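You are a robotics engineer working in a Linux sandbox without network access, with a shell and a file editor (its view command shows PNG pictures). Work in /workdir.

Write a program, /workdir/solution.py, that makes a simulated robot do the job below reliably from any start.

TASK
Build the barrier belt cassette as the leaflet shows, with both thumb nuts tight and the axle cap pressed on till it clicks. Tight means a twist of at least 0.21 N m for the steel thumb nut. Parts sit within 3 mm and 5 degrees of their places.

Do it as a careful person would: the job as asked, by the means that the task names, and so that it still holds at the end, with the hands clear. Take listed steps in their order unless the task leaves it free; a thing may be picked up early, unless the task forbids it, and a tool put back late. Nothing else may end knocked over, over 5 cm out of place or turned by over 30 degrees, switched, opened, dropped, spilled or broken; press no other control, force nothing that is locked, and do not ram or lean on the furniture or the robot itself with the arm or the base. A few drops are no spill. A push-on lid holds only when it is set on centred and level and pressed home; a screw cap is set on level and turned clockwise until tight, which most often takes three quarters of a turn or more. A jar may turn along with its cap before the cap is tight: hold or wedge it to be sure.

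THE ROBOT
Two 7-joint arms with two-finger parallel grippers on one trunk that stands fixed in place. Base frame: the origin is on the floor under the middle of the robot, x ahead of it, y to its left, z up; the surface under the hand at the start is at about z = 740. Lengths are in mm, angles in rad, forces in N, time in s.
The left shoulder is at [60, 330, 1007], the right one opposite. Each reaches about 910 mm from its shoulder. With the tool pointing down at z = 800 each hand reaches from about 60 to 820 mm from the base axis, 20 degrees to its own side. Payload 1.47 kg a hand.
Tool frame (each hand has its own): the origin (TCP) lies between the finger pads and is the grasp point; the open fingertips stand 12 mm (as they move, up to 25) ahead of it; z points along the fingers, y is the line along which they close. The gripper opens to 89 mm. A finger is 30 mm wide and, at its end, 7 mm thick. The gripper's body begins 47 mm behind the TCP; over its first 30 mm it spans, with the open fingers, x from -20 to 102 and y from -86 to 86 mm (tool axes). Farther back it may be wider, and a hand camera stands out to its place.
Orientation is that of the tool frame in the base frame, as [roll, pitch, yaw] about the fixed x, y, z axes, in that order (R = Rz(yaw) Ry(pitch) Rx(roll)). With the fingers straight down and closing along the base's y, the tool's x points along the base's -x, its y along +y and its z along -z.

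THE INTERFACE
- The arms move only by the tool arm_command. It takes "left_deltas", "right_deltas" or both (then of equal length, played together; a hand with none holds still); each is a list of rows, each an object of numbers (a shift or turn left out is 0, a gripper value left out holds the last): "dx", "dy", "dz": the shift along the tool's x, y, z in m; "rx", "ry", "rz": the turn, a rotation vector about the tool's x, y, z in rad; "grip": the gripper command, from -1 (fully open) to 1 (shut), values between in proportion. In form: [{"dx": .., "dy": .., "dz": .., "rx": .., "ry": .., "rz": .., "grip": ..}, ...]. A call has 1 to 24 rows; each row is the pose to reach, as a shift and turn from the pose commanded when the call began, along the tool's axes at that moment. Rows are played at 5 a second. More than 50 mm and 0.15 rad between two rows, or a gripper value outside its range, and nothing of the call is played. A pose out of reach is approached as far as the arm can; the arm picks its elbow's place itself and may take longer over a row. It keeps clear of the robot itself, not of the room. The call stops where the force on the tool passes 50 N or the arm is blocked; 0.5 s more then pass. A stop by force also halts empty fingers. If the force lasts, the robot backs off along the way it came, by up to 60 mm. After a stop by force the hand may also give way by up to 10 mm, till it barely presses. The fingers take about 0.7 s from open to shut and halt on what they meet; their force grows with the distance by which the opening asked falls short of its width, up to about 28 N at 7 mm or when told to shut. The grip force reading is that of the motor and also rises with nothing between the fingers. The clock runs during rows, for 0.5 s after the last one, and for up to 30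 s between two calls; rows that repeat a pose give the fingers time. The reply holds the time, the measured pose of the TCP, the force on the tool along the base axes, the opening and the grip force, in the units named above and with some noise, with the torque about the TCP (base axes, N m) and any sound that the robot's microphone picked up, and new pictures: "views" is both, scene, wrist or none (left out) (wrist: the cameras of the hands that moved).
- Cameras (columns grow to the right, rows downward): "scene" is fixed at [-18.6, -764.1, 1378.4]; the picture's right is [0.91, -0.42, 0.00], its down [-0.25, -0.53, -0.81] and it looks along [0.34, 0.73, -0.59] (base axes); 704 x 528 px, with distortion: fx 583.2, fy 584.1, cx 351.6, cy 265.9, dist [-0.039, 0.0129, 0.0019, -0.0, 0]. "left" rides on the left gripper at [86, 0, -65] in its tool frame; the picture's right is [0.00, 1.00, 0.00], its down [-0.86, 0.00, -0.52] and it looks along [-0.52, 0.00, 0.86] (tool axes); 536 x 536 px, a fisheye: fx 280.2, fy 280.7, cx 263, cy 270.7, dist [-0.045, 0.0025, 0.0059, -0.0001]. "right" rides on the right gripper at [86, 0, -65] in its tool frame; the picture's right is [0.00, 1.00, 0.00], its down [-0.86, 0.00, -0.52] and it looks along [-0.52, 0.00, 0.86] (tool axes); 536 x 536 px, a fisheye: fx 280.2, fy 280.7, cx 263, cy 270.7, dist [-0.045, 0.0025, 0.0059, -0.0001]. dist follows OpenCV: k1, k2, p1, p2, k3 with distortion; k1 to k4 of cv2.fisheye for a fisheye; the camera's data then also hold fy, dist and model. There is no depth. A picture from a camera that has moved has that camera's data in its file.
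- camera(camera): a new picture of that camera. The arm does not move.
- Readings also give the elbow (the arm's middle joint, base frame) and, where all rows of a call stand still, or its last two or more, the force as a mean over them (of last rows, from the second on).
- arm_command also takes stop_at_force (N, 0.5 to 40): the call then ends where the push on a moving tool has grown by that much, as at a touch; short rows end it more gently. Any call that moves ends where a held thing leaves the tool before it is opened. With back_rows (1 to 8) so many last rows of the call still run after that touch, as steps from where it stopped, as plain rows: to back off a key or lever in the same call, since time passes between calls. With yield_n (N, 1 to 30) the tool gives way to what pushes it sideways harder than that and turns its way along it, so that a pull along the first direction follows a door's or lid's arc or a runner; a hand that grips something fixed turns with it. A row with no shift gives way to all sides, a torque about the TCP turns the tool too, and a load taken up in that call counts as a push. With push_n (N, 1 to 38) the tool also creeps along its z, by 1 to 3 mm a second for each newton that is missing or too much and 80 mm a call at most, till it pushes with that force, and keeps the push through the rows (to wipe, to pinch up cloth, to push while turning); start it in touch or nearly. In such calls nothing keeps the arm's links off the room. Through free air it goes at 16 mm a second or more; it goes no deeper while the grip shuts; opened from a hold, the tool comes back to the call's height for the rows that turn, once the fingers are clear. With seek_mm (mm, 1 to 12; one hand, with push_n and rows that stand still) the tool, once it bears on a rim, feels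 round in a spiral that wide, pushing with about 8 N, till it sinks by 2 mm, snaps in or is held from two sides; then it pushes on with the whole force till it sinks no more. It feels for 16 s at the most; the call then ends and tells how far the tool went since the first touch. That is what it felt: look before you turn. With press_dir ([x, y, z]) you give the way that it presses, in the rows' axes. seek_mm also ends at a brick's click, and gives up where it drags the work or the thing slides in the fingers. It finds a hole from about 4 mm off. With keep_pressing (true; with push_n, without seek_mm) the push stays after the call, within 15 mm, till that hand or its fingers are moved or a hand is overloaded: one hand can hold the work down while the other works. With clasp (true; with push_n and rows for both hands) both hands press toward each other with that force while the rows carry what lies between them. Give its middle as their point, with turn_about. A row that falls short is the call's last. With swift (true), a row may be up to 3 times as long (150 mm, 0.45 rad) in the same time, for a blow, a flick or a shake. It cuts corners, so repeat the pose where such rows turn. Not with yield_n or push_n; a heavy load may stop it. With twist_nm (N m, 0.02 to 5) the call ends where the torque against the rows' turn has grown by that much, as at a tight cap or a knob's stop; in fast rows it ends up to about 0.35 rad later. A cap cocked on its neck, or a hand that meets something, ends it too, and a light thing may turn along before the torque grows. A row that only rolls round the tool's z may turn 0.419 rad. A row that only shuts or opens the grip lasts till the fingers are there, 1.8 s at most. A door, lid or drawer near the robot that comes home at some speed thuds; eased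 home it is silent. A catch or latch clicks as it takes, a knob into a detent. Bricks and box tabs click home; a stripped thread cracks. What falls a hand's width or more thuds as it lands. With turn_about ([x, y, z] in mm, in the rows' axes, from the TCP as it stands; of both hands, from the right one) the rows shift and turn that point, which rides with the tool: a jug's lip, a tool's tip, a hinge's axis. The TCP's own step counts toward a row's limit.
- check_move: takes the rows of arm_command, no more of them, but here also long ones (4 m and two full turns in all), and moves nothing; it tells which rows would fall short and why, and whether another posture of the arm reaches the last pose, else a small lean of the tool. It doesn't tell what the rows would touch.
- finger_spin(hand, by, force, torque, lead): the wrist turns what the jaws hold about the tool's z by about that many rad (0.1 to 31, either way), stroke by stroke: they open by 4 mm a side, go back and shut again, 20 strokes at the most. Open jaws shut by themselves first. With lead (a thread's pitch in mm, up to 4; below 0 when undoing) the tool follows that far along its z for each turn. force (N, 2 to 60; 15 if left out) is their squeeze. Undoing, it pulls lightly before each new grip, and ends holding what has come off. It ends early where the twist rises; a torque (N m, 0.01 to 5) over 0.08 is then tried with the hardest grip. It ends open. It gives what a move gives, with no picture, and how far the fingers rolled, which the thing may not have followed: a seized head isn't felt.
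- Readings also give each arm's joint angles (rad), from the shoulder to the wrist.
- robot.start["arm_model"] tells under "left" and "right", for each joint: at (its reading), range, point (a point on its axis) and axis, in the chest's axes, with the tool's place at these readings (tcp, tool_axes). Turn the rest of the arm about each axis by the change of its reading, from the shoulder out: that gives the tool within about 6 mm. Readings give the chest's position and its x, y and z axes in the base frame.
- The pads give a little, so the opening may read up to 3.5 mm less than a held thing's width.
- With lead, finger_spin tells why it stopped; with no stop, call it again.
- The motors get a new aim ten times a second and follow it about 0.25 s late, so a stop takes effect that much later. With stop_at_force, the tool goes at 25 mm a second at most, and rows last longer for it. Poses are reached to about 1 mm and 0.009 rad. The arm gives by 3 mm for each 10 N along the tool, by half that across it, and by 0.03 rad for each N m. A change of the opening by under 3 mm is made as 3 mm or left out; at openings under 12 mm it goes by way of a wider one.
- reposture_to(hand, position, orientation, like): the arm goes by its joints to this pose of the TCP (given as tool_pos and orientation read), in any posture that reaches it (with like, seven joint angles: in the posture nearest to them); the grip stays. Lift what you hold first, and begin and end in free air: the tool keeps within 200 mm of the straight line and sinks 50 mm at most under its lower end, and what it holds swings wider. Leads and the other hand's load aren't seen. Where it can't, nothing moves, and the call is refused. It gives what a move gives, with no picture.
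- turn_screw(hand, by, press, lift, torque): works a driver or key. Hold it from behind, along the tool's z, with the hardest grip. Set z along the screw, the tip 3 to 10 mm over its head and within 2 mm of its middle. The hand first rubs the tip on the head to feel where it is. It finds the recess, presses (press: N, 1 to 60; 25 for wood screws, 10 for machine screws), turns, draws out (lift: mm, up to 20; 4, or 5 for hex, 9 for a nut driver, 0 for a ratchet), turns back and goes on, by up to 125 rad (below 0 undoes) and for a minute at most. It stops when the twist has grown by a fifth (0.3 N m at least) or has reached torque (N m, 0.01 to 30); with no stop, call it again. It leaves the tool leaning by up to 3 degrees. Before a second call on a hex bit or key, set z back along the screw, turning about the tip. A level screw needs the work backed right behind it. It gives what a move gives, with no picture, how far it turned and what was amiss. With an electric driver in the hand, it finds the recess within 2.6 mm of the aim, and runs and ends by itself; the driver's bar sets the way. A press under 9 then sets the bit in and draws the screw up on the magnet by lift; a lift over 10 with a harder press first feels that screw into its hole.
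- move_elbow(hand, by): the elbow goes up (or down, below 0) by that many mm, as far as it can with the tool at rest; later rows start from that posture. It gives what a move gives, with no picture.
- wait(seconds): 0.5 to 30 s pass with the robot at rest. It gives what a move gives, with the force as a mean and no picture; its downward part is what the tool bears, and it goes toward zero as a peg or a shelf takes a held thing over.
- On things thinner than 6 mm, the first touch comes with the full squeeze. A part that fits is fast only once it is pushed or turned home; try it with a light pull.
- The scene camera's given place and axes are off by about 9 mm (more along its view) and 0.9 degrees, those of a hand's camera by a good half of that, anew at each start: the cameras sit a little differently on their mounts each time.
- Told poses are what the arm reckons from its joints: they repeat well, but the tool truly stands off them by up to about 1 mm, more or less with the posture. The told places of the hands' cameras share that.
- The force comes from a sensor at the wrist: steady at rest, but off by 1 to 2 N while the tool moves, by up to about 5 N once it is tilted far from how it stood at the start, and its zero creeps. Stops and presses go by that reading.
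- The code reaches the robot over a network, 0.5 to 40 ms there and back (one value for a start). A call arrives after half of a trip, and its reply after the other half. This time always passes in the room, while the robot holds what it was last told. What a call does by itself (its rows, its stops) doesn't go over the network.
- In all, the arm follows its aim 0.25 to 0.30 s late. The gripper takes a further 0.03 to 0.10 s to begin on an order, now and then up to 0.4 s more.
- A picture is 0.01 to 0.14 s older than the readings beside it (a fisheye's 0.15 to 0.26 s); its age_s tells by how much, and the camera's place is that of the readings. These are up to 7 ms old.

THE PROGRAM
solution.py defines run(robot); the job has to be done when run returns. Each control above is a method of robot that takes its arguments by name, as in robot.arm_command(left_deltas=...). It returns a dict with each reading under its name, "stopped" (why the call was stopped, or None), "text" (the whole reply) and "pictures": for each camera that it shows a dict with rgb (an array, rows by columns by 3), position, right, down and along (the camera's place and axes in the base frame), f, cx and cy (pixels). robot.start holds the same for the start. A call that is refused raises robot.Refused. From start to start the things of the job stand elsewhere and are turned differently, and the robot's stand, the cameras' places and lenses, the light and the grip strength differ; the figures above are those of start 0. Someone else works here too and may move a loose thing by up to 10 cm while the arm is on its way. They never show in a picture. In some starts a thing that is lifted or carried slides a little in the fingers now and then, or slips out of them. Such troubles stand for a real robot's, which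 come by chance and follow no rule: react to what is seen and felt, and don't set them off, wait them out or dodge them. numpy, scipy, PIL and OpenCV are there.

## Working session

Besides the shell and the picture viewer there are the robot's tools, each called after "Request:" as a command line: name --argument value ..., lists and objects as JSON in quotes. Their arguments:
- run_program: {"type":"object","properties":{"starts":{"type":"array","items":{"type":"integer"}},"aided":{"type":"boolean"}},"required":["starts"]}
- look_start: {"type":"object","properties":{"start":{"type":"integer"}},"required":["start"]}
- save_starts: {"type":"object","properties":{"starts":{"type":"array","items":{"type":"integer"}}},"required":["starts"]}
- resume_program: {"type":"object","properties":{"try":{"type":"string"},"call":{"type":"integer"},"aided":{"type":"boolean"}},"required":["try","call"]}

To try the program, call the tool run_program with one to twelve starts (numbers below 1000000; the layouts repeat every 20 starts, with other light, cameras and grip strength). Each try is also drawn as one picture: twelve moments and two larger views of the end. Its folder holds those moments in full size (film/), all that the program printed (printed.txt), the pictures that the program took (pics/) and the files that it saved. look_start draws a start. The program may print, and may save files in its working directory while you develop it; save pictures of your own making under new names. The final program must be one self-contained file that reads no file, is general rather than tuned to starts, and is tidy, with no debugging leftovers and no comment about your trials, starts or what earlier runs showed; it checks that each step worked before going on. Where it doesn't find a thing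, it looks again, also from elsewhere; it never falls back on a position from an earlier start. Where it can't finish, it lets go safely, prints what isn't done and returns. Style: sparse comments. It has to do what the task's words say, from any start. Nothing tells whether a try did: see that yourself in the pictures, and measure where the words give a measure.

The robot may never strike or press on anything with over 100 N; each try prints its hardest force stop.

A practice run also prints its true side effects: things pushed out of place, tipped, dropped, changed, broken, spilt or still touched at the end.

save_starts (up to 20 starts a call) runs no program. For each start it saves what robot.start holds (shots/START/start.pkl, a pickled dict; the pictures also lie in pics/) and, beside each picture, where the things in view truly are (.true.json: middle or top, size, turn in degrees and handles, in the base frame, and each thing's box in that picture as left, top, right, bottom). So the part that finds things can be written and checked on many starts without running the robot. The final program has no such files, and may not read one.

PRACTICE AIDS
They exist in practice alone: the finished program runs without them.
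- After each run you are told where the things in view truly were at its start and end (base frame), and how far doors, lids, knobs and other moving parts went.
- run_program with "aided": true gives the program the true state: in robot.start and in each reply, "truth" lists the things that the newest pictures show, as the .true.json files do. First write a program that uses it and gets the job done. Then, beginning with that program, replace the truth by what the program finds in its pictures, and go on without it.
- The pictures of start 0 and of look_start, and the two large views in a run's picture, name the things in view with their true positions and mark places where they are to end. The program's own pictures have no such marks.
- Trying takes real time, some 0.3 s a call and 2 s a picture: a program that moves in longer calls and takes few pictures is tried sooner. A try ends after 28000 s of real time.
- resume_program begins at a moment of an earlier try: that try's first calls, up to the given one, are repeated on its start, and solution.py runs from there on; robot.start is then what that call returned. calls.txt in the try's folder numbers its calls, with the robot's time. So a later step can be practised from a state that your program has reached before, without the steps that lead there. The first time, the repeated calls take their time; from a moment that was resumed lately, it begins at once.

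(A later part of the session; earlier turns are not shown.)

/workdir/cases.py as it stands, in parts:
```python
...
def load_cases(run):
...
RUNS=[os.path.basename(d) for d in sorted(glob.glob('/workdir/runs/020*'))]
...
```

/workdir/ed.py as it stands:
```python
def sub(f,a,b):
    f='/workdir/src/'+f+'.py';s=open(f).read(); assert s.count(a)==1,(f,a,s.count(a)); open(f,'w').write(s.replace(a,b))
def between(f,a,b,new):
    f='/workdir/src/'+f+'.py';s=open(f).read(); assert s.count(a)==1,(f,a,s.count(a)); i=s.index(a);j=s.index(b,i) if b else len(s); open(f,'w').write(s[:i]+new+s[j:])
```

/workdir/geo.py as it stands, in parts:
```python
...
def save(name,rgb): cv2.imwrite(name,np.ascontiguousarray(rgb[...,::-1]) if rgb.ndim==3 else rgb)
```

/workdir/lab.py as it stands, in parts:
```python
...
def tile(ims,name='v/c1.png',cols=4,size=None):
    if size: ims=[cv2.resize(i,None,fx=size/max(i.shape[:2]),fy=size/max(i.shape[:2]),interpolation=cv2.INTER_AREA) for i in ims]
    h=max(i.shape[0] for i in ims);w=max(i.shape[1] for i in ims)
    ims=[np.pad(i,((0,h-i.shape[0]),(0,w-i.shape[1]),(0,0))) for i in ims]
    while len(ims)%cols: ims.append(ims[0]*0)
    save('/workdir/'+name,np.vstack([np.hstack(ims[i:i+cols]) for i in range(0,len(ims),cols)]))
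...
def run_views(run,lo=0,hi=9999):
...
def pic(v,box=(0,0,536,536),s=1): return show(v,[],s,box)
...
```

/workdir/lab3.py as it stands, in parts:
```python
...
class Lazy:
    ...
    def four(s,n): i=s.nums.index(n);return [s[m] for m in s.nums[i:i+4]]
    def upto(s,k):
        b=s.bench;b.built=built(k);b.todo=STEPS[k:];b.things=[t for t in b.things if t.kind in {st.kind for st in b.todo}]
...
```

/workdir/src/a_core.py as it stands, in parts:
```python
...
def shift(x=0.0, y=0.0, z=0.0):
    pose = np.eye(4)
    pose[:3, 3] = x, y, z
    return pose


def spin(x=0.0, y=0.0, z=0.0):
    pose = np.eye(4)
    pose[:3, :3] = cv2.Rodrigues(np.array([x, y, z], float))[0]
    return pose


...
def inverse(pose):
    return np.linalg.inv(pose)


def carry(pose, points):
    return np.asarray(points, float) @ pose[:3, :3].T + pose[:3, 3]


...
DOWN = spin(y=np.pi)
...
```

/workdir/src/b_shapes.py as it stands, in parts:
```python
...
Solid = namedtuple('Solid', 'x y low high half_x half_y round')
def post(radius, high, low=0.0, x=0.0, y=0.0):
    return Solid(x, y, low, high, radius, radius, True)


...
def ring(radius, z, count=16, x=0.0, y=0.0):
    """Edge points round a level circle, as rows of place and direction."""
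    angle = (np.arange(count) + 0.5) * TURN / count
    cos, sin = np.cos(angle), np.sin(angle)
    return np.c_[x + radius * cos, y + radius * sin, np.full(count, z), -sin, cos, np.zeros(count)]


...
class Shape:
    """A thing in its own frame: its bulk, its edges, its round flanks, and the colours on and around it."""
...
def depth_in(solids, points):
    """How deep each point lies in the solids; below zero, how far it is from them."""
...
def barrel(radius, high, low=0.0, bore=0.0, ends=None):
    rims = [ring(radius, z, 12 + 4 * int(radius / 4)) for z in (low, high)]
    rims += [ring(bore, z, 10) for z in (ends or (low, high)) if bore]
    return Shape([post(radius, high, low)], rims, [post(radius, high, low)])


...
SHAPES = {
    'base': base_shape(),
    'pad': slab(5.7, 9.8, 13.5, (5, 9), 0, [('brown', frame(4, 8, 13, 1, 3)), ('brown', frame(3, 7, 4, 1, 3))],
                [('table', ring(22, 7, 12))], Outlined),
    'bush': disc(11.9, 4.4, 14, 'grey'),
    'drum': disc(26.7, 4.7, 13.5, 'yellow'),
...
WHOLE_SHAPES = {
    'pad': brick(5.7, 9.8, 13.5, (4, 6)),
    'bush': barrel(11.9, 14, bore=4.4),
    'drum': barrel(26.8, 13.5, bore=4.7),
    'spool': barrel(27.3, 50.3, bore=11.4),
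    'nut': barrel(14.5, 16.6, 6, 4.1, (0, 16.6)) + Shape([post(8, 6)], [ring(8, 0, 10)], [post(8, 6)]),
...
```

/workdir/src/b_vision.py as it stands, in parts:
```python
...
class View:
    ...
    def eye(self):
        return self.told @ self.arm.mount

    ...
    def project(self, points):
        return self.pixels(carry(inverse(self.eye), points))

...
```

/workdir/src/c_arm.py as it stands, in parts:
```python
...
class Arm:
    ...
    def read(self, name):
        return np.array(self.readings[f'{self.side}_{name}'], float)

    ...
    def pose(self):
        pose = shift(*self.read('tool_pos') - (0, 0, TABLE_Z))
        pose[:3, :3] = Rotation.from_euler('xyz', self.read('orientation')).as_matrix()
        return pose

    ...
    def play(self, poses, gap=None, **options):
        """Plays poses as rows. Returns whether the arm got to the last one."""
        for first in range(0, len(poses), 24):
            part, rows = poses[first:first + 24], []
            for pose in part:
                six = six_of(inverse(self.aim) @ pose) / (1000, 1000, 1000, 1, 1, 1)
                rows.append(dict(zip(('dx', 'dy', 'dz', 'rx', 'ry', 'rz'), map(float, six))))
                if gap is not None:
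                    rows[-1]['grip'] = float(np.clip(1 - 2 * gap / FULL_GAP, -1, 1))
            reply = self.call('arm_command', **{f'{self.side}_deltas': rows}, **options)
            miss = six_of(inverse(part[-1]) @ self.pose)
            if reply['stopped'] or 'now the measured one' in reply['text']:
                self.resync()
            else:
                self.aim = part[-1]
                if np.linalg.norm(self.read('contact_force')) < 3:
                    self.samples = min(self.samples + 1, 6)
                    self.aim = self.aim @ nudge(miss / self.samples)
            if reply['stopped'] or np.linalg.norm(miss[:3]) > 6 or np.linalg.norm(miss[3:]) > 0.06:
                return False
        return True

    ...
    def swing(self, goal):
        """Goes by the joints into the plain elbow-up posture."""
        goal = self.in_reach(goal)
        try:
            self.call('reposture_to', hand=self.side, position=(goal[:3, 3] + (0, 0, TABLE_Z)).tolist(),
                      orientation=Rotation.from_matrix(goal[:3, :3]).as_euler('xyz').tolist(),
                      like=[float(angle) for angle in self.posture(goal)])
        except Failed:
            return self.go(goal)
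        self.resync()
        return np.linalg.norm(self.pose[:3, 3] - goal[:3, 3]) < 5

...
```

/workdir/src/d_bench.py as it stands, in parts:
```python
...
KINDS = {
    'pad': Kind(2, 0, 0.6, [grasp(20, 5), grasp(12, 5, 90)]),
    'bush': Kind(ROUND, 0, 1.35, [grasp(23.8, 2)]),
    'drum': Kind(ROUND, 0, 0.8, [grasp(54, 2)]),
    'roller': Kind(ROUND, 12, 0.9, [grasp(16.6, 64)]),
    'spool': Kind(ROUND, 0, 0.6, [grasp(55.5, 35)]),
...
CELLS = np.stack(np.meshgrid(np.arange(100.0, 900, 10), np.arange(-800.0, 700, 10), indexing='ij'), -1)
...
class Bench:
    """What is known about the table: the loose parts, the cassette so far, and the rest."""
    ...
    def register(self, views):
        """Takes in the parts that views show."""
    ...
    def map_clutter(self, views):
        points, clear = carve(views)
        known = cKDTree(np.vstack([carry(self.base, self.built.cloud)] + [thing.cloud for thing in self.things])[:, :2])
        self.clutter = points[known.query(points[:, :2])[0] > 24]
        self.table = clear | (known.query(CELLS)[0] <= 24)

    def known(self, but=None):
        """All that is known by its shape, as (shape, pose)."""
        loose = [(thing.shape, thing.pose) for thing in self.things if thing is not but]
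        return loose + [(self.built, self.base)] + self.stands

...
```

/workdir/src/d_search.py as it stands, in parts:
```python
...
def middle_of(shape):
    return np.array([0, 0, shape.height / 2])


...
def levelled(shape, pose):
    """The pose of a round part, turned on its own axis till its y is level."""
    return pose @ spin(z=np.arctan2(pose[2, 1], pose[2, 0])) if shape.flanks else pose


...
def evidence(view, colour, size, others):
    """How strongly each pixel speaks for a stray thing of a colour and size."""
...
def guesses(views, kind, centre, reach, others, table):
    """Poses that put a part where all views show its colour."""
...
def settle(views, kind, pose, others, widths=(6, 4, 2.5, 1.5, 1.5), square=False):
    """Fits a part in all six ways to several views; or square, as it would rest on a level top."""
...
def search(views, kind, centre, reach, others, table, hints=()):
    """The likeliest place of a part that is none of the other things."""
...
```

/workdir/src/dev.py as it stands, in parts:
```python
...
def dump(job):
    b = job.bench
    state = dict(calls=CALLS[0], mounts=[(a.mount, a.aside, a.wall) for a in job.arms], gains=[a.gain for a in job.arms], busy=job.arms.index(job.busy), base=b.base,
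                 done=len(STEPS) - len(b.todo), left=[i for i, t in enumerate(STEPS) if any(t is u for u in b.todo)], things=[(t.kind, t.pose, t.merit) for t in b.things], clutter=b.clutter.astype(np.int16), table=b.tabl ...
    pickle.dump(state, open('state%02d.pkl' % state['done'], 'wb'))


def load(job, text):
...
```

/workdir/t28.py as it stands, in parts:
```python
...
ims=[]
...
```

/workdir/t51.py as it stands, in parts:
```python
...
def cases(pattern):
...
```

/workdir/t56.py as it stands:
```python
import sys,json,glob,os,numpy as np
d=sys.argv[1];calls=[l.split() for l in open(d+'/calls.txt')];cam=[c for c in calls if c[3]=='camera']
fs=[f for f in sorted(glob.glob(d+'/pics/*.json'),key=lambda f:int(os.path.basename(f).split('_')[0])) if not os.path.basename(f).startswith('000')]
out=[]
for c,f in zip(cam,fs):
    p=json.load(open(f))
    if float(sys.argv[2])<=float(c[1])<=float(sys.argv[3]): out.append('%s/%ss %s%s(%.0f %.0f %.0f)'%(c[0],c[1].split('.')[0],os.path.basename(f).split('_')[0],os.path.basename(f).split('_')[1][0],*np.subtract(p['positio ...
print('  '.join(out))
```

View /workdir/v/c1.png

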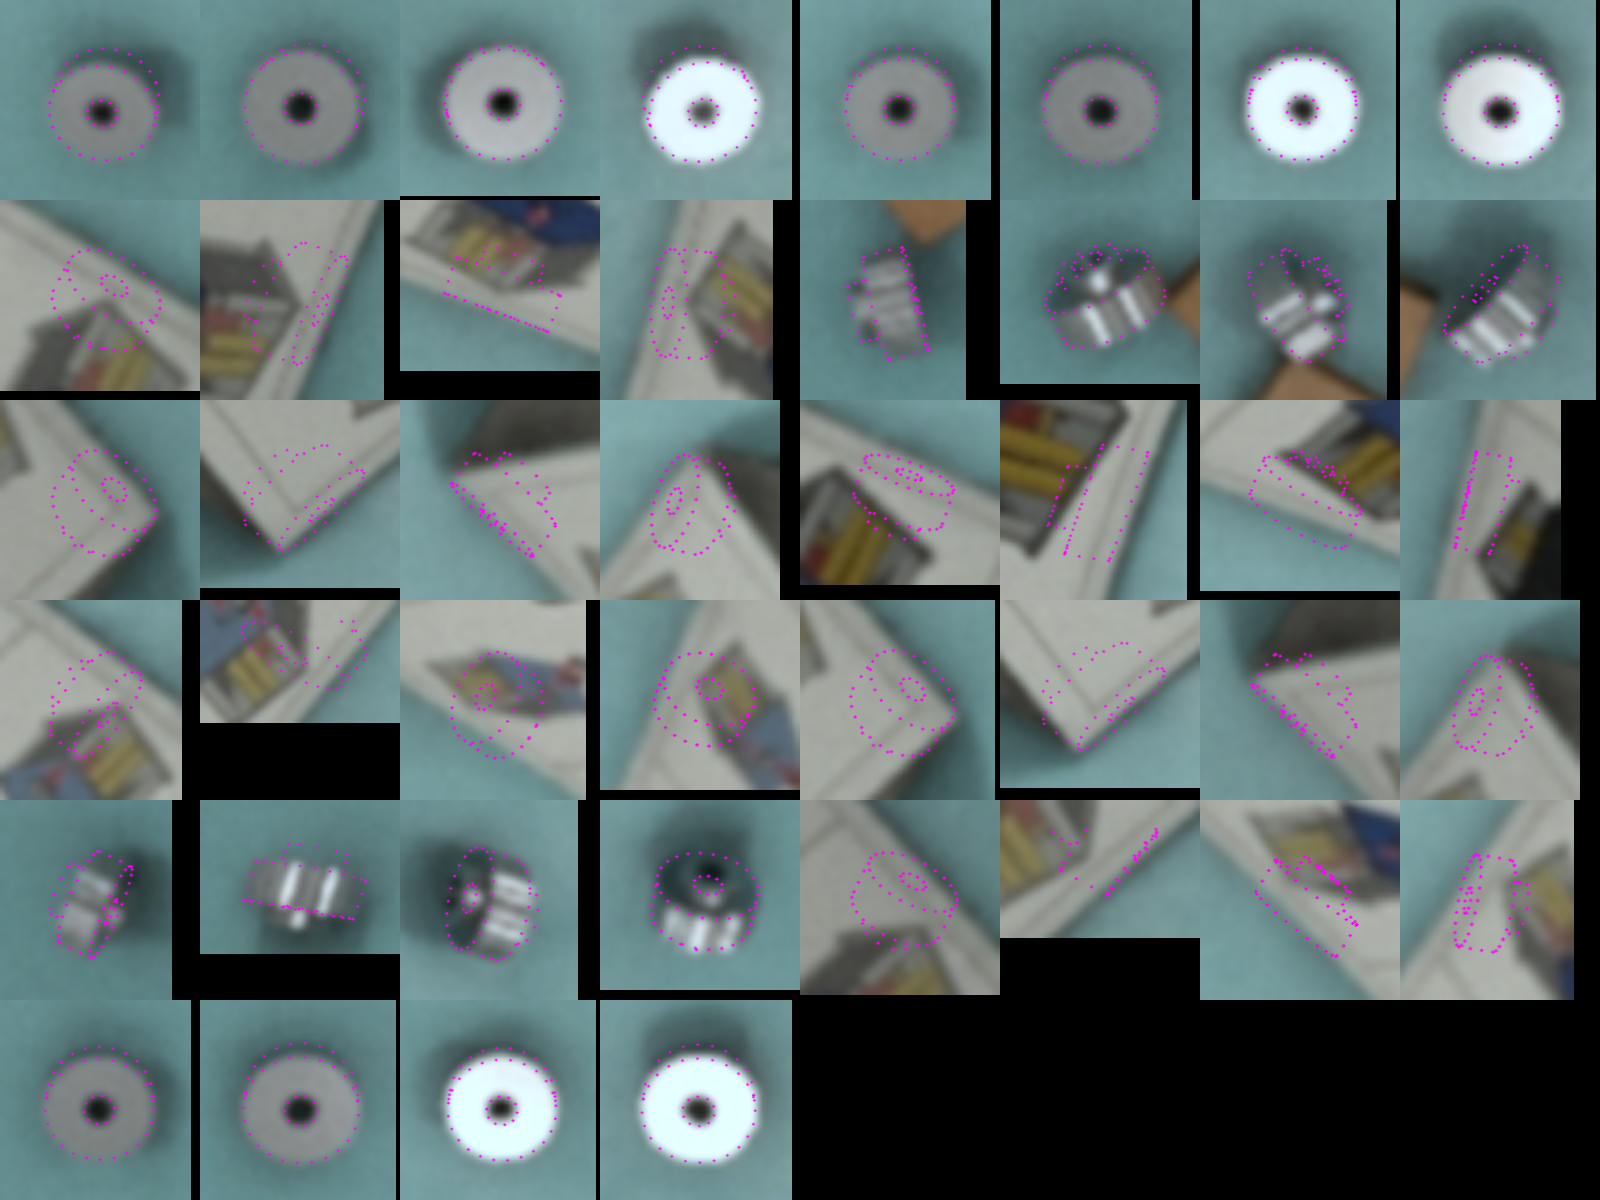

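```bash
cd /workdir; python3 - <<'E'
from ed import sub
sub('b_shapes',"    'cap': barrel(10.8, 15.5, bore=4.2, ends=(0,)),","    'cap': barrel(10.6, 14.5, bore=4.2, ends=(0,)) + Shape([post(8.3, 17, 14.5)], [ring(8.3, 17, 12)]),")
E
cat cases.py | head -70; cat lab2.py
```

```text
from lab import *
NAMES={'brake pad':'pad','nylon bush':'bush','spring drum':'drum','belt roller':'roller','red belt spool':'spool','corner pillar':'pillar','wall panel':'panel'}
def kind_of(n):
    for k in ('pad','bush','drum','roller','spool','pillar','panel','lid','nut','cap','base'):
        if k in n: return k
def load_cases(run):
    d=glob.glob('/workdir/runs/'+run)[0];cs=pickle.load(open(d+'/cases.pkl','rb'));tr=[eval(l) for l in open(d+'/truth.txt')]
    for c in cs:
        a,b=c['calls'];c['run']=run;T={}
        for call,ts in tr:
            if a<call<=b:
                for t in ts: T[(t['name'],tuple(np.round(np.array(t['centre'][:2])/8)))]=t
        c['truth']=list(T.values())
        mine=[t for t in c['truth'] if kind_of(t['name'])==c['kind'] and not any(k==c['kind'] and np.hypot(*(p[:2,3]-t['centre'][:2]))<10 and t['tilt']<5 for k,p in c['things'])]
        c['lost']=mine[-1] if mine else None
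    return cs
RUNS=[os.path.basename(d) for d in sorted(glob.glob('/workdir/runs/020*'))]
if __name__=='__main__':
    print(set(t['name'] for c in load_cases(RUNS[0]) for t in c['truth']), load_cases(RUNS[0])[0]['truth'][0])
    rows=[]
    for r in RUNS:
        for i,c in enumerate(load_cases(r)):
            t=c['lost'];loc=lambda p:carry(inverse(c['base']),[p[0],p[1],0])[:2].round()
            rows.append((c['kind'],r[9:],i,'from',loc(c['spot'][:2,3]),*(('to',loc(t['centre']),'d',round(np.hypot(*(c['spot'][:2,3]-t['centre'][:2]))),'z',np.array(t['foot_top_z'])-740,'tilt',t['tilt']) if t else ('?',))))
    for r in sorted(rows,key=lambda r:r[0]): print(*r)
from lab import *
import glob
import lab;exec(open("/workdir/src/e_job.py").read(),lab.__dict__);from lab import *
def log(*items):
    print(' '.join('(%.1f %.1f %.1f @%.1f)'%(*i[:3,3],np.degrees(yaw_of(i))) if isinstance(i,np.ndarray) and i.shape==(4,4) else '%.2f'%i if isinstance(i,float) else str(i) for i in items))
class R:
    start={f'{s}_{n}':v for s in ('left','right') for n,v in (('tool_pos',[400,0,1000]),('orientation',[3.14,0,0]),('finger_gap',88))}
def job_at(run,done):
    s=pickle.load(open(glob.glob(f'/workdir/runs/{run}/state{done:02d}.pkl')[0],'rb'));job=Job(R);b=job.bench
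    for a,m in zip(job.arms,s['mounts']): a.mount,a.aside,a.wall=(*m,450)[:3]
    job.busy,b.base,b.clutter=job.arms[s['busy']],s['base'],s['clutter'].astype(float)
    b.table,b.stands=s['table'],[(Shape([Solid(*x) for x in sh],[]),p) for sh,p in s['stands']]
    b.things=[Thing(*t) for t in s['things']];b.todo=[STEPS[i] for i in s['left']]
    for i,step in enumerate(STEPS):
        if i not in s['left']: b.built+=SHAPES[step.kind].moved(step.seat)
    return job
def lay(kind,rot,x=400,y=0,z=0):
    sh=WHOLE_SHAPES[kind];p=shift(x,y)@rot@shift(*-middle_of(sh));return Thing(kind,raised(p,z-lowest(sh,p)))
tl=lambda t:np.degrees(np.arctan2(t[2,0],-t[2,2])).round()
lab.log=log
```

```bash
cd /workdir; grep -l "load_cases" *.py; for f in $(grep -l "load_cases" t*.py | tail -2); do echo "## $f"; cat $f; done
```

```text
cases.py
t25.py
t27.py
t28.py
t29.py
## t28.py
import sys
from cases import *
ims=[]
for a in sys.argv[1:]:
    r,i=a.split(':');r='020_start'+r;V=run_views(r);c=load_cases(r)[int(i)];vs=[v for k,v in V.items() if c['calls'][0]<k<=c['calls'][1]]
    m=np.array(c['lost']['centre'])-(0,0,740);col=SHAPES[c['kind']].spots[0][0]
    others=[(SHAPES[k],p) for k,p in c['things']]+[(SHAPES['base'],c['base'])]
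    for v in vs:
        p=v.project(m[None])[0].astype(int).clip(50,485);b=(p[0]-50,p[1]-50,p[0]+50,p[1]+50);ims.append(pic(v,b,2))
        e=evidence(v,col,np.median(np.ptp(WHOLE_SHAPES[c['kind']].cloud,axis=0)),others)[b[1]:b[3],b[0]:b[2]];ims.append(np.repeat(cv2.resize(np.uint8(e*255),None,fx=2,fy=2)[...,None],3,2))
tile(ims,cols=8)
## t29.py
from cases import *
r='020_start13';V=run_views(r);c=load_cases(r)[0]
def top(v,pose,z,R=100):
    g=np.stack(np.meshgrid(np.arange(-R,R,.4),np.arange(R,-R,-.4),[z]),-1)[:,:,0]
    im=sample(v.image,v.project(carry(pose,g))).clip(0,255).astype(np.uint8).copy()
    for a in range(0,len(im),50): im[a,:]=im[a,:]//2+100;im[:,a]=im[:,a]//2+100
    return im
ims=[]
for names in (('pillar','roller'),('panel',)):
    P=np.array([p[:2,3] for n in names for p in truth(13,n)]);m=P.mean(0);ax=np.linalg.svd(P-m)[2][0];pose=flat(*m,np.arctan2(ax[1],ax[0]))
    vs=sorted(V.values(),key=lambda v:apart(v.eye,pose))
    ims+=[top(vs[0],pose,12),top(vs[3],pose,26)]
tile(ims,cols=2)
```

```bash
cd /workdir; cat t27.py; echo; cat t25.py
```

```text
import sys
from cases import *
def table_of(c):
    cl=c['clutter'][c['clutter'][:,2]==0][:,:2]
    return (cKDTree(cl).query(CELLS)[0]>10)&(CELLS[...,0]>=200)&(CELLS[...,0]<760)&(CELLS[...,1]>=-650)&(CELLS[...,1]<450)
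def do(r):
    V=run_views(r);out=[];ims=[]
    for i,c in enumerate(load_cases(r)):
        if len(sys.argv)>2 and c['kind'] not in sys.argv[2]: continue
        vs=[v for k,v in V.items() if c['calls'][0]<k<=c['calls'][1]]
        cen=shift(*np.mean([v.eye[:2,3] for v in vs],0))
        others=[(SHAPES[k],p) for k,p in c['things']]+[(SHAPES['base'],c['base'])]+stands_under([Thing(k,p) for k in ('roller','pillar','panel') for p in truth(int(r[9:]),k)])
        t0=time.time();th=search(vs,c['kind'],cen,220,others,table_of(c));sh=WHOLE_SHAPES[c['kind']]
        m=carry(th.pose,middle_of(sh));t=c['lost']
        print(c['kind'],r[9:],i,'merit %.2f'%th.merit,np.round(getattr(th,'info',0),2),m.round(),'low %.1f tilt %.0f'%(lowest(sh,th.pose),np.degrees(np.arccos(th.pose[2,2]))),('err',(m-t['centre']+(0,0,740)).round().tolist(),t['tilt']) if t else '','%.0fs'%(time.time()-t0),flush=True)
        v=vs[1];p=v.project(m[None])[0].astype(int).clip(60,475);im=show(v,[(sh,th.pose)],2,(p[0]-60,p[1]-60,p[0]+60,p[1]+60)).copy()
        cv2.putText(im,f"{r[9:]} {i} {c['kind']} {th.merit:.2f}",(5,20),0,.6,(255,255,255),2);cv2.imwrite(f"v/s_{c['kind']}_{r[9:]}.png",im)
from multiprocessing import Pool
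with Pool(2) as p: p.map(do,RUNS if sys.argv[1]=='all' else ['020_start'+s for s in sys.argv[1].split(',')])

from cases import *
def tri(vs,guess,colour):
    g=np.stack(np.meshgrid(np.arange(-60,60,3),np.arange(-60,60,3),np.arange(4,70,4),indexing='ij'),-1)+np.r_[guess,0.]
    s=ndimage.uniform_filter(np.min([sample(v.colours[colour],v.project(g)) for v in vs],0),4)
    return g[np.unravel_index(s.argmax(),s.shape)]
def ground(v,p,px,z):
    from scipy.optimize import least_squares
    return least_squares(lambda a:v.project(np.array([[*a,z]]))[0]-px,p).x
ims=[]
for r,i,off,z in (('020_start5',7,(195,218),62),('020_start6',1,(220,160),20),('020_start13',0,(274,248),10),('020_start8',6,(233,255),10)):
    V=run_views(r);c=load_cases(r)[i];vs=[v for k,v in V.items() if c['calls'][0]<k<=c['calls'][1]]
    v=vs[1];p=v.project(np.array([[*c['spot'][:2,3],0]]))[0].clip(120,416).astype(int)
    xy=ground(v,c['spot'][:2,3],p-120+np.array(off)*.6,z);print(xy)
    for v in vs:
        p=v.project(np.array([[*xy,z]]))[0].astype(int);ims.append(pic(v,(p[0]-25,p[1]-25,p[0]+25,p[1]+25),5))
tile(ims,cols=4)
```

```bash
cd /workdir; cat > t61.py <<'E'
# regression set for search: builds (once) and evaluates
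import sys
from cases import *
import lab
from multiprocessing import Pool
def prep(r):
    V=run_views(r);ks=sorted(V);b=Bench();cs=load_cases(r);b.base=cs[0]['base']
    sv=[V[k] for k in ks[:15]];b.register(sv[:4]+sv[8:11]);b.map_clutter(sv);out=[]
    for i,c in enumerate(cs):
        if not c['lost']: continue
        vs=[v for k,v in V.items() if c['calls'][0]<k<=c['calls'][1]]
        out.append(dict(name=f'{r[9:]}:{i}',run=r,calls=c['calls'],kind=c['kind'],things=c['things'],base=c['base'],stands=[([tuple(s) for s in sh.solids],p) for sh,p in b.stands],table=b.table,clutter=b.clutter,true=np.array(c['lost']['centre'])-(0,0,740)))
    return out
if __name__=='__main__':
    with Pool(2) as p: C=sum(p.map(prep,RUNS),[])
    pickle.dump(C,open('v/cases.pkl','wb'));print(len(C),[ (k,sum(c['kind']==k for c in C)) for k in KINDS])
E
time python3 t61.py
cat > t62.py <<'E'
import sys
exec(open('/workdir/lab3.py').read())
from multiprocessing import Pool
C=pickle.load(open('v/cases.pkl','rb'));kinds=sys.argv[1].split(',')
def one(name,kind,vs,others,table,true):
    cen=shift(*np.mean([v.eye[:2,3] for v in vs],0));t=search(vs,kind,cen,230,others,table)
    m=carry(t.pose,middle_of(WHOLE_SHAPES[kind]));return kind,name,np.linalg.norm(m-true),t.merit,np.hypot(*(true[:2]-cen[:2,3])),t.pose[2,2]
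def do(r):
    out=[]
    if r.startswith('030'):
        V=Lazy(r);b=V.bench;V.upto(17);b.things=[t for t in b.things if t.kind=='cap']
        for n,p in ((706,(453,255,14)),(795,(453,255,14)),(827,(504,313,14)),(842,(504,313,14)),(888,(504,313,14)),(977,(504,313,14)),(992,(504,313,14)),(1008,(504,313,14))):
            if 'nut' in kinds: out.append(one(str(n),'nut',V.four(n),b.known(),b.table,np.array(p)))
        V.upto(18);b.things=[]
        for n,p in ((1099,(494,-206,10)),(1129,(360,-20,10)),(1159,(360,-20,8)),(1190,(340,0,10)),(1251,(340,0,10)),(1313,(342,0,10)),(1378,(338,2,10))):
            if 'cap' in kinds: out.append(one(str(n),'cap',V.four(n),b.known(),b.table,np.array(p)))
        return out
    cs=[c for c in C if c['run']==r and c['kind'] in kinds]
    for c in cs:
        vs=list(run_views(r,c['calls'][0]+1,c['calls'][1]).values())
        others=[(SHAPES[k],p) for k,p in c['things']]+[(SHAPES['base'],c['base'])]+[(Shape([Solid(*x) for x in sh],[]),p) for sh,p in c['stands']]
        out.append(one(c['name'],c['kind'],vs,others,c['table'],c['true']))
    return out
with Pool(2) as p: R=sum(p.map(do,['030_start109']+sorted({c['run'] for c in C}),1),[])
for k in kinds:
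    r=[x for x in R if x[0]==k];ok=[x for x in r if x[2]<7]
    print(k,len(ok),'/',len(r),'merits',np.sort([x[3] for x in ok])[:4].round(2),'missed',[(x[1],int(x[2]),round(float(x[3]),2),int(x[4])) for x in r if x[2]>=7])
    if k=='cap': print([(x[1],round(float(x[3]),2),round(float(x[5]),1)) for x in r])
E
time python3 t62.py nut,cap,bush,pillar,pad,panel
```

```text
37 [('pad', 6), ('bush', 6), ('drum', 0), ('roller', 7), ('spool', 6), ('pillar', 5), ('panel', 7), ('lid', 0), ('nut', 0), ('cap', 0)]
nut 2 / 8 merits [0.71 0.71] missed [('706', 246, 0.33, 134), ('827', 199, 0.31, 14), ('842', 403, 0.41, 217), ('888', 340, 0.36, 114), ('977', 199, 0.29, 14), ('1008', 249, 0.35, 21)]
cap 7 / 7 merits [0.6  0.67 0.72 0.8 ] missed []
[('1099', 0.83, 0.0), ('1129', 0.6, 1.0), ('1159', 1.05, -1.0), ('1190', 0.67, -0.1), ('1251', 0.8, -0.0), ('1313', 0.81, 0.0), ('1378', 0.72, -0.1)]
bush 3 / 6 merits [0.5  0.98 1.  ] missed [('13:1', 297, 0.26, 49), ('2:1', 288, 0.25, 20), ('5:6', 1036, 0.19, 525)]
pillar 4 / 5 merits [0.67 0.69 0.89 1.  ] missed [('6:7', 12, 1.0, 1)]
pad 4 / 6 merits [1.02 1.05 1.06 1.07] missed [('1:0', 142, 0.57, 10), ('13:2', 840, 0.59, 466)]
panel 5 / 7 merits [0.7  0.76 0.85 1.  ] missed [('2:5', 293, 0.43, 138), ('6:5', 166, 0.37, 174)]
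real	0m30.430s
user	0m54.307s
sys	0m2.250s

real	1m33.142s
user	2m55.381s
sys	0m3.008s
```

```bash
cd /workdir; python3 t28.py 13:1 2:1 1:0 2:5 6:5; python3 - <<'E'
exec(open('/workdir/lab3.py').read())
a=cv2.imread('v/c1.png')[...,::-1]
V=Lazy('030_start109');b=V.bench;V.upto(17);b.things=[];ims=[]
for n,m in ((706,(453,255,14)),(827,(504,313,14))):
    for v in V.four(n):
        p=v.project(np.array([m],float))[0].astype(int).clip(50,485);bx=(p[0]-50,p[1]-50,p[0]+50,p[1]+50);ims.append(pic(v,bx,2))
        e=evidence(v,'grey',29,b.known())[bx[1]:bx[3],bx[0]:bx[2]];ims.append(np.repeat(cv2.resize(np.uint8(e*255),None,fx=2,fy=2)[...,None],3,2))
tile(ims,cols=8);c=cv2.imread('v/c1.png')[...,::-1];save('v/c1.png',np.vstack([a,c]))
E
```

```text
(no output)
```

View /workdir/v/c1.png

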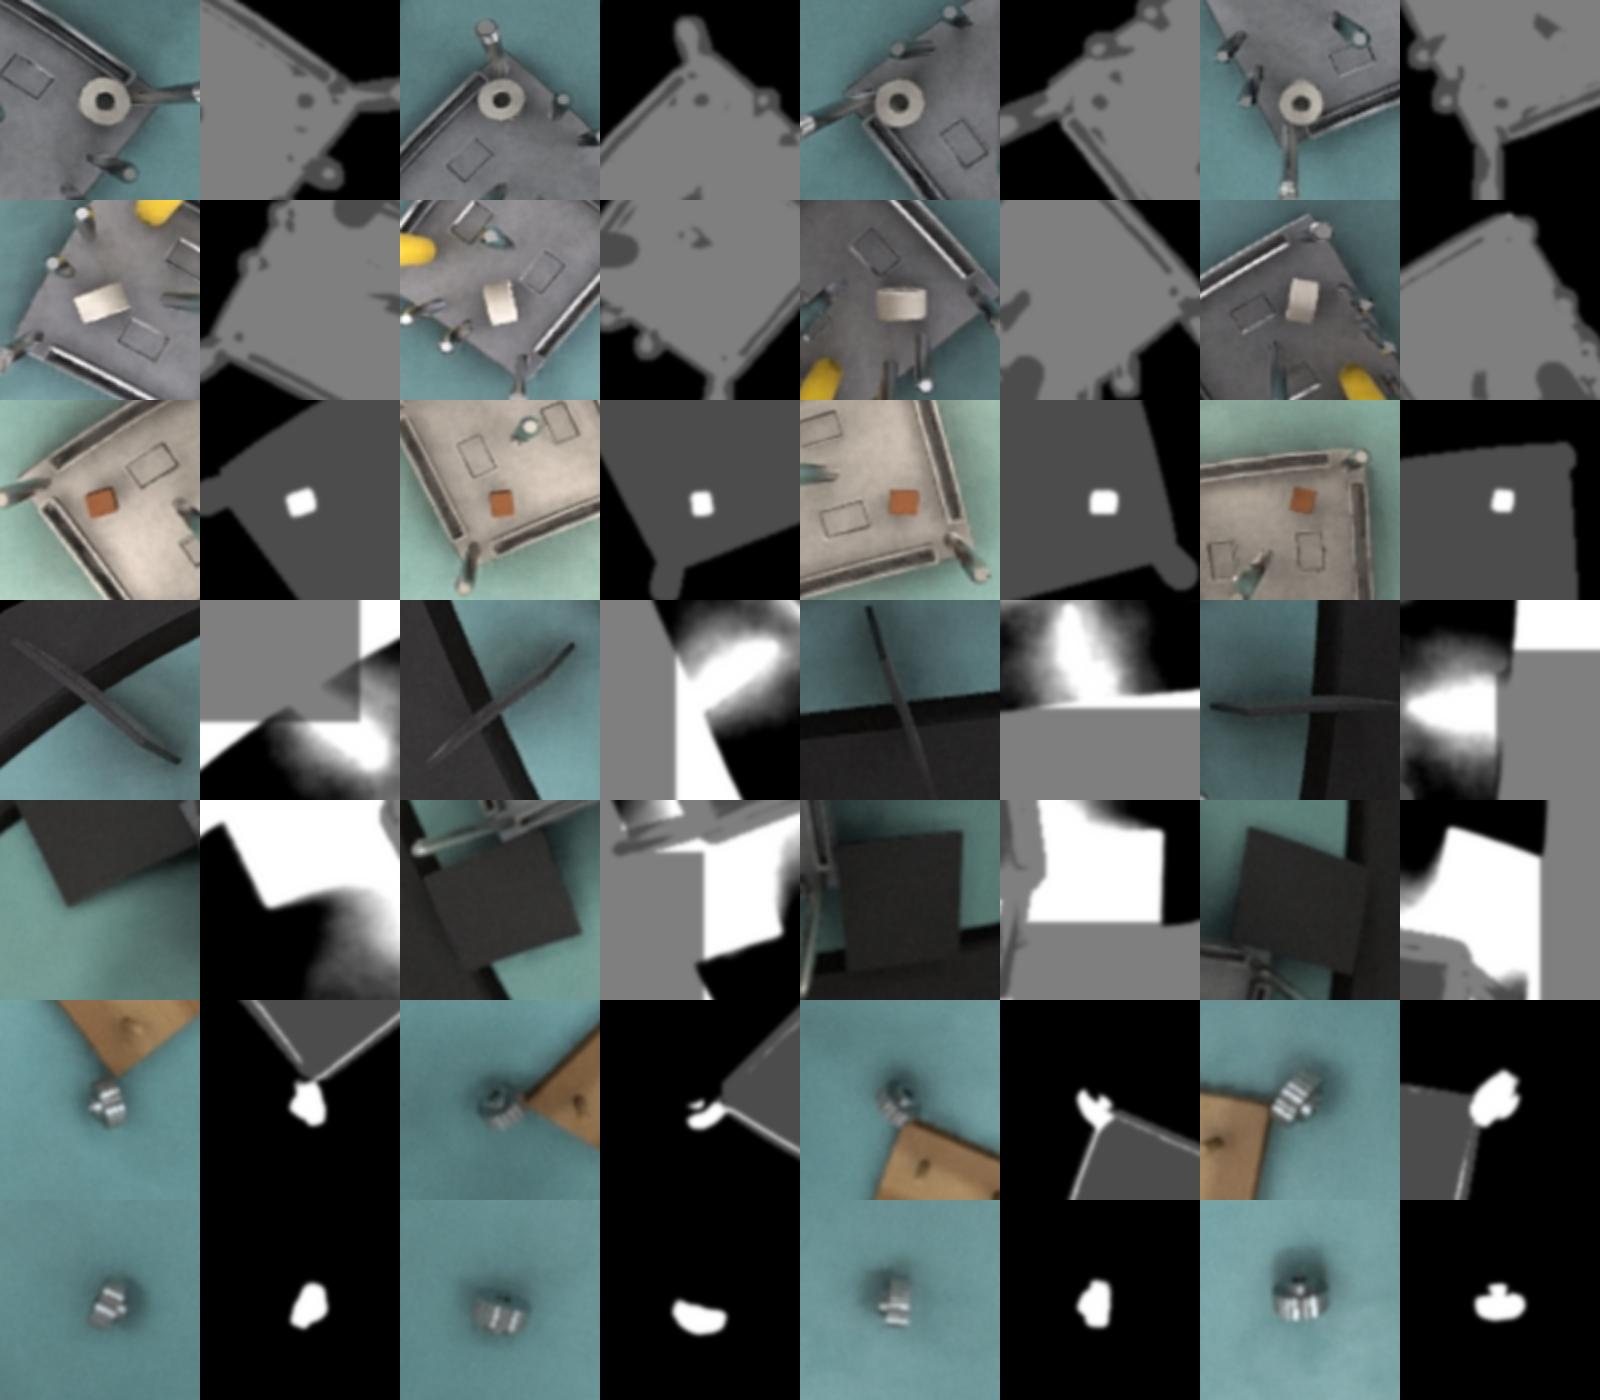

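```bash
cd /workdir; cp -r src src_030; python3 - <<'E'
from ed import sub
sub('d_search',"[0] > 15] = 0","[0] > 7.5] = 0")
sub('d_search',"""    middle, turns = shift(*middle_of(shape)), [np.eye(4), DOWN, spin(y=np.pi / 2), spin(x=np.pi / 2)]
    starts = [levelled(shape, thing.pose) @ middle @ turn @ inverse(middle) for thing, turn in product(finds, turns)]
    finds = [settle(views, kind, pose, others, (3, 2, 1.5, 1.5), square) for pose in starts for square in (False, True)]
    best = max(finds, key=lambda thing: thing.merit)
""","""    for _ in range(2):
        finds += [settle(views, kind, pose, others, (3, 2, 1.5, 1.5), square)
                  for thing in finds for pose in look_alikes(shape, thing.pose) for square in (False, True)]
        finds = [max(finds, key=lambda thing: thing.merit)]
    best = finds[0]
""")
sub('d_search',"def search(views",'''def look_alikes(shape, pose):
    """Poses that could be mistaken for one."""
    middle, turns = shift(*middle_of(shape)), [np.eye(4), DOWN, spin(y=np.pi / 2), spin(x=np.pi / 2)]
    pose = levelled(shape, pose) @ middle
    pivot = shift(*pose[:3, 3])
    return [pivot @ spin(z=yaw) @ inverse(pivot) @ pose @ turn @ inverse(middle)
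            for yaw, turn in product((0, np.pi / 4), turns)]


def search(views''')
E
time python3 t62.py nut,cap,bush,pillar,pad,panel
```

```text
nut 6 / 8 merits [0.59 0.64 0.65 0.66] missed [('842', 442, 0.4, 217), ('1008', 246, 0.35, 21)]
cap 7 / 7 merits [0.81 0.81 0.83 0.83] missed []
[('1099', 0.83, 0.0), ('1129', 0.85, -0.0), ('1159', 1.06, -1.0), ('1190', 0.83, 0.0), ('1251', 0.81, -0.0), ('1313', 0.81, 0.0), ('1378', 0.83, 0.0)]
bush 3 / 6 merits [0.98 0.98 1.01] missed [('13:1', 288, 0.43, 49), ('2:1', 284, 0.23, 20), ('5:6', 1051, 0.18, 525)]
pillar 4 / 5 merits [0.68 0.69 0.88 1.  ] missed [('6:7', 12, 1.0, 1)]
pad 4 / 6 merits [1.02 1.05 1.06 1.07] missed [('1:0', 143, 0.58, 10), ('13:2', 840, 0.59, 466)]
panel 4 / 7 merits [0.76 0.84 1.   1.05] missed [('0:3', 7, 0.71, 161), ('2:5', 187, 0.42, 138), ('6:5', 151, 0.45, 174)]
real	1m55.717s
user	3m34.966s
sys	0m3.083s
```

```bash
cd /workdir; cat > t63.py <<'E'
exec(open('/workdir/lab3.py').read())
V=Lazy('030_start109');b=V.bench;V.upto(17);b.things=[t for t in b.things if t.kind=='cap']
for n in (706,827,977,1008,992):
    vs=V.four(n);c=shift(*np.mean([v.eye[:2,3] for v in vs],0))
    G=guesses(vs,'nut',c,230,b.known(),b.table);M=np.array([carry(g,middle_of(WHOLE_SHAPES['nut'])) for g in G])
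    print(n,[tuple(m.round(-1).astype(int).tolist()) for m in M[::3]])
    print('   ',sorted([round(float(settle(vs,'nut',g,b.known()).merit),2) for g,m in zip(G,M) if m[0]<560]))
E
python3 t63.py
```

```text
706 [(660, 130, 30), (660, 130, 30), (660, 130, 30), (660, 130, 30), (450, 260, 20), (450, 250, 20), (450, 250, 20), (450, 250, 20), (650, 180, 30), (670, 60, 20), (670, 60, 20), (670, 60, 20), (650, 180, 40), (650, 180, 30), (670, 60, 20), (670, 60, 20)]
    [0.17, 0.18, 0.18, 0.18, 0.34, 0.37, 0.45, 0.48, 0.48, 0.51, 0.52, 0.6]
827 [(660, 210, 80), (660, 210, 80), (660, 210, 80), (660, 210, 80), (650, 200, 50), (650, 200, 50), (650, 190, 50), (650, 190, 40), (700, 210, 30), (700, 210, 30), (700, 210, 30), (500, 320, 20), (700, 210, 20), (500, 310, 20), (500, 320, 20), (500, 320, 20)]
    [0.13, 0.15, 0.15, 0.15, 0.16, 0.16, 0.16, 0.17, 0.27, 0.32, 0.39, 0.66]
977 [(670, 210, 80), (670, 210, 90), (670, 210, 80), (670, 210, 90), (650, 200, 40), (650, 200, 50), (650, 200, 50), (710, 210, 30), (650, 200, 40), (700, 210, 30), (710, 210, 30), (700, 210, 30), (500, 320, 20), (500, 320, 20), (500, 320, 20), (500, 320, 20)]
    [0.13, 0.14, 0.15, 0.15, 0.15, 0.16, 0.29, 0.29, 0.39, 0.59]
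1008 [(650, 200, 130), (650, 200, 130), (680, 210, 110), (650, 200, 130), (680, 210, 110), (680, 210, 110), (650, 200, 130), (680, 210, 110), (650, 190, 60), (650, 200, 50), (650, 190, 40), (650, 200, 60), (650, 200, 80), (650, 200, 70), (650, 190, 40), (660, 140, 30)]
    []
992 [(500, 310, 20), (500, 320, 20), (500, 320, 20), (500, 320, 20), (570, 220, 150), (570, 220, 140), (570, 220, 140), (570, 220, 140), (230, 350, 20), (230, 340, 20), (230, 350, 20), (230, 350, 20), (270, 120, 70), (270, 120, 70), (230, 130, 20), (270, 120, 70)]
    [0.02, 0.02, 0.03, 0.03, 0.04, 0.05, 0.05, 0.05, 0.05, 0.06, 0.11, 0.11, 0.12, 0.12, 0.13, 0.15, 0.16, 0.16, 0.19, 0.19, 0.19, 0.2, 0.2, 0.21, 0.21, 0.22, 0.23, 0.24, 0.29, 0.31, 0.38, 0.4, 0.41, 0.43, 0.66, 0.67]
```

```bash
cd /workdir; python3 - <<'E'
from ed import sub
sub('d_search',"""    likely = np.nonzero(volume > 0.1)
    for other, pose in others:
        volume[likely] *= depth_in(other.solids, carry(inverse(pose), grid[likely])) < 2
""","""    likely, length = np.nonzero(volume > 0.05), 2.4 * np.linalg.norm(core, axis=1).max()
    depth = np.max([depth_in(other.solids, carry(inverse(pose), grid[likely])) for other, pose in others], 0)
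    volume[likely] *= (depth < 2) & (np.minimum(-depth, grid[likely][:, 2]) < length)
""")
sub('d_search',"len(chosen) < 48","len(chosen) < 72")
E
python3 t63.py; time python3 t62.py nut,cap,bush,pillar,pad,panel,roller,spool
```

```text
706 [(660, 140, 20), (660, 130, 20), (660, 130, 20), (660, 130, 20), (450, 260, 20), (450, 250, 20), (450, 260, 20), (450, 260, 20), (650, 180, 20), (650, 190, 20), (650, 180, 20), (650, 190, 20), (670, 60, 20), (670, 60, 20), (650, 190, 20), (650, 190, 20), (680, -10, 20), (680, -10, 20), (680, 0, 20), (680, 0, 20), (700, 210, 20), (700, 210, 20), (700, 210, 20), (710, 210, 10)]
    [0.16, 0.18, 0.28, 0.34, 0.39, 0.4, 0.41, 0.51, 0.53, 0.54, 0.58, 0.6]
827 [(700, 210, 20), (700, 210, 20), (700, 210, 20), (500, 320, 20), (500, 320, 20), (500, 310, 20), (700, 210, 20), (500, 320, 20), (650, 190, 30), (650, 190, 20), (650, 190, 20), (650, 190, 20), (660, 150, 20), (660, 140, 20), (660, 140, 20), (660, 130, 20), (660, 110, 20), (660, 110, 20), (330, 230, 10), (330, 210, 10), (330, 230, 10), (320, 180, 10), (420, 100, 20), (420, 110, 20)]
    [0.03, 0.03, 0.04, 0.04, 0.05, 0.05, 0.05, 0.05, 0.06, 0.07, 0.08, 0.08, 0.09, 0.1, 0.11, 0.12, 0.12, 0.13, 0.14, 0.14, 0.14, 0.15, 0.24, 0.24, 0.29, 0.32, 0.32, 0.35, 0.63, 0.64]
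977 [(710, 210, 20), (710, 210, 20), (710, 210, 20), (500, 310, 20), (500, 320, 20), (500, 320, 20), (700, 210, 20), (710, 210, 20), (650, 190, 20), (650, 190, 20), (650, 190, 20), (650, 190, 20), (660, 140, 20), (660, 140, 20), (660, 140, 20), (660, 140, 20), (660, 110, 20), (320, 190, 10), (330, 210, 10), (320, 210, 10), (320, 140, 10), (420, 110, 20), (410, 110, 20), (410, 110, 20)]
    [0.03, 0.03, 0.03, 0.04, 0.04, 0.04, 0.04, 0.05, 0.05, 0.06, 0.06, 0.06, 0.07, 0.08, 0.08, 0.08, 0.09, 0.09, 0.09, 0.09, 0.1, 0.11, 0.12, 0.13, 0.14, 0.15, 0.15, 0.16, 0.28, 0.39, 0.4, 0.54, 0.59, 0.6, 0.6]
1008 [(660, 140, 20), (660, 140, 20), (660, 140, 20), (660, 130, 20), (650, 190, 20), (650, 190, 20), (650, 190, 20), (650, 190, 20), (500, 320, 20), (650, 180, 20), (500, 320, 20), (500, 320, 20), (710, 210, 20), (700, 210, 20), (710, 210, 20), (710, 210, 20), (740, 220, 20), (740, 220, 20), (740, 210, 20), (740, 220, 20), (510, 500, 20), (510, 500, 20), (510, 490, 20), (680, 500, 20)]
    [0.02, 0.03, 0.03, 0.04, 0.04, 0.1, 0.15, 0.2, 0.25, 0.29, 0.29, 0.29, 0.31, 0.32, 0.32, 0.69, 0.7, 0.71, 0.72]
992 [(500, 320, 20), (500, 310, 20), (500, 310, 20), (500, 320, 20), (230, 350, 20), (230, 350, 20), (230, 350, 20), (230, 350, 10), (230, 140, 20), (230, 140, 20), (430, 160, 10), (230, 140, 20), (230, 130, 10), (230, 470, 20), (230, 130, 20), (230, 130, 10), (430, 140, 10), (430, 210, 10), (430, 140, 10), (430, 180, 10), (430, 140, 10), (440, 220, 10), (430, 220, 10), (230, 460, 20)]
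    [0.03, 0.03, 0.03, 0.03, 0.03, 0.04, 0.04, 0.04, 0.04, 0.04, 0.05, 0.05, 0.05, 0.05, 0.05, 0.05, 0.05, 0.05, 0.06, 0.06, 0.06, 0.07, 0.07, 0.07, 0.08, 0.08, 0.09, 0.1, 0.1, 0.1, 0.1, 0.1, 0.11, 0.12, 0.12, 0.16, 0.17, 0.19, 0.19, 0.19, 0.19, 0.19, 0.2, 0.2, 0.2, 0.2, 0.21, 0.21, 0.21, 0.22, 0.22, 0.22, 0.24, 0.25, 0.26, 0.26, 0.26, 0.27, 0.28, 0.28, 0.35, 0.39, 0.42, 0.58, 0.62, 0.63, 0.63, 0.64, 0.66, 0.66, 0.66, 0.66]
nut 7 / 8 merits [0.6  0.65 0.65 0.66] missed [('842', 435, 0.4, 217)]
cap 7 / 7 merits [0.81 0.81 0.83 0.83] missed []
[('1099', 0.83, 0.0), ('1129', 0.85, -0.0), ('1159', 1.06, -1.0), ('1190', 0.83, 0.0), ('1251', 0.81, -0.0), ('1313', 0.81, 0.0), ('1378', 0.83, 0.0)]
bush 4 / 6 merits [0.58 0.98 0.98 1.01] missed [('13:1', 262, 0.46, 49), ('5:6', 941, 0.59, 525)]
pillar 4 / 5 merits [0.68 0.69 0.88 1.  ] missed [('6:7', 12, 1.0, 1)]
pad 4 / 6 merits [1.02 1.05 1.06 1.07] missed [('1:0', 143, 0.58, 10), ('13:2', 843, 0.6, 466)]
panel 4 / 7 merits [0.76 0.85 1.   1.05] missed [('0:3', 7, 0.71, 161), ('2:5', 291, 0.49, 138), ('6:5', 154, 0.38, 174)]
roller 7 / 7 merits [0.93 0.99 1.   1.  ] missed []
spool 6 / 6 merits [0.58 0.92 0.98 1.  ] missed []
real	2m52.456s
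user	5m31.319s
sys	0m4.653s
```

```bash
cd /workdir; python3 t56.py runs/030_start106 1000 1400; sed -n '555,645p' runs/030_start106/calls.txt | sed 's/arm_command/a/;s/reposture_to/REP/;s/ s / /' | paste - - - - - - - - - -; ls runs/030_start106/film; cat > t64.py <<'E'
exec(open('/workdir/lab3.py').read())
V=Lazy('030_start106');b=V.bench;print(b.base[:2,3],[(t.kind,t.pose[:2,3].round()) for t in b.things]);print('wall',np.percentile(CELLS[b.table & (CELLS[..., 0] < 400), 1], 99))
print([(x,CELLS[b.table&(CELLS[...,0]==x),1].max()) for x in range(250,750,50)])
E
python3 t64.py
```

```text
557/1096s 612l(310 -57 244)  562/1102s 617l(276 275 269)  573/1123s 629l(248 168 320)  576/1127s 632l(391 148 284)  579/1130s 635l(435 286 320)  582/1134s 638l(307 354 285)  588/1143s 644l(239 177 319)  591/1147s 647l(384 162 284)  594/1151s 650l(423 302 320)  597/1155s 653l(293 365 285)  601/1160s 657l(305 393 270)  612/1178s 669l(306 384 176)  617/1184s 674l(307 353 284)  623/1194s 680l(238 176 320)  626/1198s 683l(382 162 284)  629/1202s 686l(421 302 320)  632/1205s 689l(292 364 285)  653/1267s 711l(437 296 320)  656/1271s 714l(572 345 285)  659/1275s 717l(548 489 320)  662/1279s 720l(402 489 285)  666/1285s 724l(554 459 270)  669/1293s 727l(554 459 115)  676/1305s 735l(309 -58 253)
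555 1095.4 a	556 1096.2 a	557 1096.2 camera	558 1097.9 a	559 1099.9 REP	560 1101.3 a	561 1102.1 a	562 1102.1 camera	563 1108.8 a	564 1109.8 a
565 1112.4 a	566 1113.4 a	567 1115.8 a	568 1117.8 a	569 1119.2 a	570 1121.6 REP	571 1122.5 a	572 1123.3 a	573 1123.3 camera	574 1126.3 a
575 1127.1 a	576 1127.1 camera	577 1130.1 a	578 1130.9 a	579 1130.9 camera	580 1133.9 a	581 1134.7 a	582 1134.7 camera	583 1136.4 a	584 1137.4 a
585 1142.1 REP	586 1143.1 a	587 1143.8 a	588 1143.9 camera	589 1146.9 a	590 1147.6 a	591 1147.7 camera	592 1150.7 a	593 1151.4 a	594 1151.5 camera
595 1154.5 a	596 1155.2 a	597 1155.3 camera	598 1158.4 REP	599 1159.7 a	600 1160.5 a	601 1160.5 camera	602 1167.0 a	603 1168.0 a	604 1169.3 a
605 1170.3 a	606 1172.5 a	607 1173.5 a	608 1174.8 a	609 1176.7 REP	610 1177.7 a	611 1178.5 a	612 1178.5 camera	613 1180.1 a	614 1181.1 a
615 1184.0 a	616 1184.8 a	617 1184.8 camera	618 1186.4 a	619 1187.4 a	620 1192.8 REP	621 1193.8 a	622 1194.5 a	623 1194.5 camera	624 1197.5 a
625 1198.3 a	626 1198.3 camera	627 1201.3 a	628 1202.1 a	629 1202.1 camera	630 1205.1 a	631 1205.9 a	632 1205.9 camera	633 1209.5 a	634 1212.0 REP
635 1213.4 a	636 1215.2 a	637 1224.7 a	638 1226.7 a	639 1227.8 a	640 1233.2 a	641 1236.0 a	642 1239.6 a	643 1248.9 a	644 1251.8 a
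645 1253.0 a									
00_0s.png
01_39s.png
02_97s.png
03_135s.png
04_230s.png
05_322s.png
06_506s.png
07_703s.png
08_873s.png
09_1048s.png
10_1298s.png
11_1542s.png
[300.59 -48.86] [('spool', array([ 541., -150.])), ('panel', array([ 454., -351.])), ('pad', array([414., -87.])), ('pad', array([ 422., -178.])), ('drum', array([ 357., -289.])), ('panel', array([ 456., -301.])), ('cap', array([ 562., -340.])), ('lid', array([451., 175.])), ('pillar', array([249., 186.])), ('panel', array([ 454., -400.])), ('pillar', array([318., 229.])), ('pillar', array([308., 174.])), ('pillar', array([260., 240.])), ('roller', array([298., 120.])), ('nut', array([235., 348.])), ('nut', array([334., 333.])), ('roller', array([239., 132.])), ('bush', array([ 607., -411.])), ('bush', array([517.,  27.]))]
wall 537.800000000002
[(250, np.float64(550.0)), (300, np.float64(550.0)), (350, np.float64(540.0)), (400, np.float64(540.0)), (450, np.float64(540.0)), (500, np.float64(550.0)), (550, np.float64(550.0)), (600, np.float64(550.0)), (650, np.float64(550.0)), (700, np.float64(550.0))]
```

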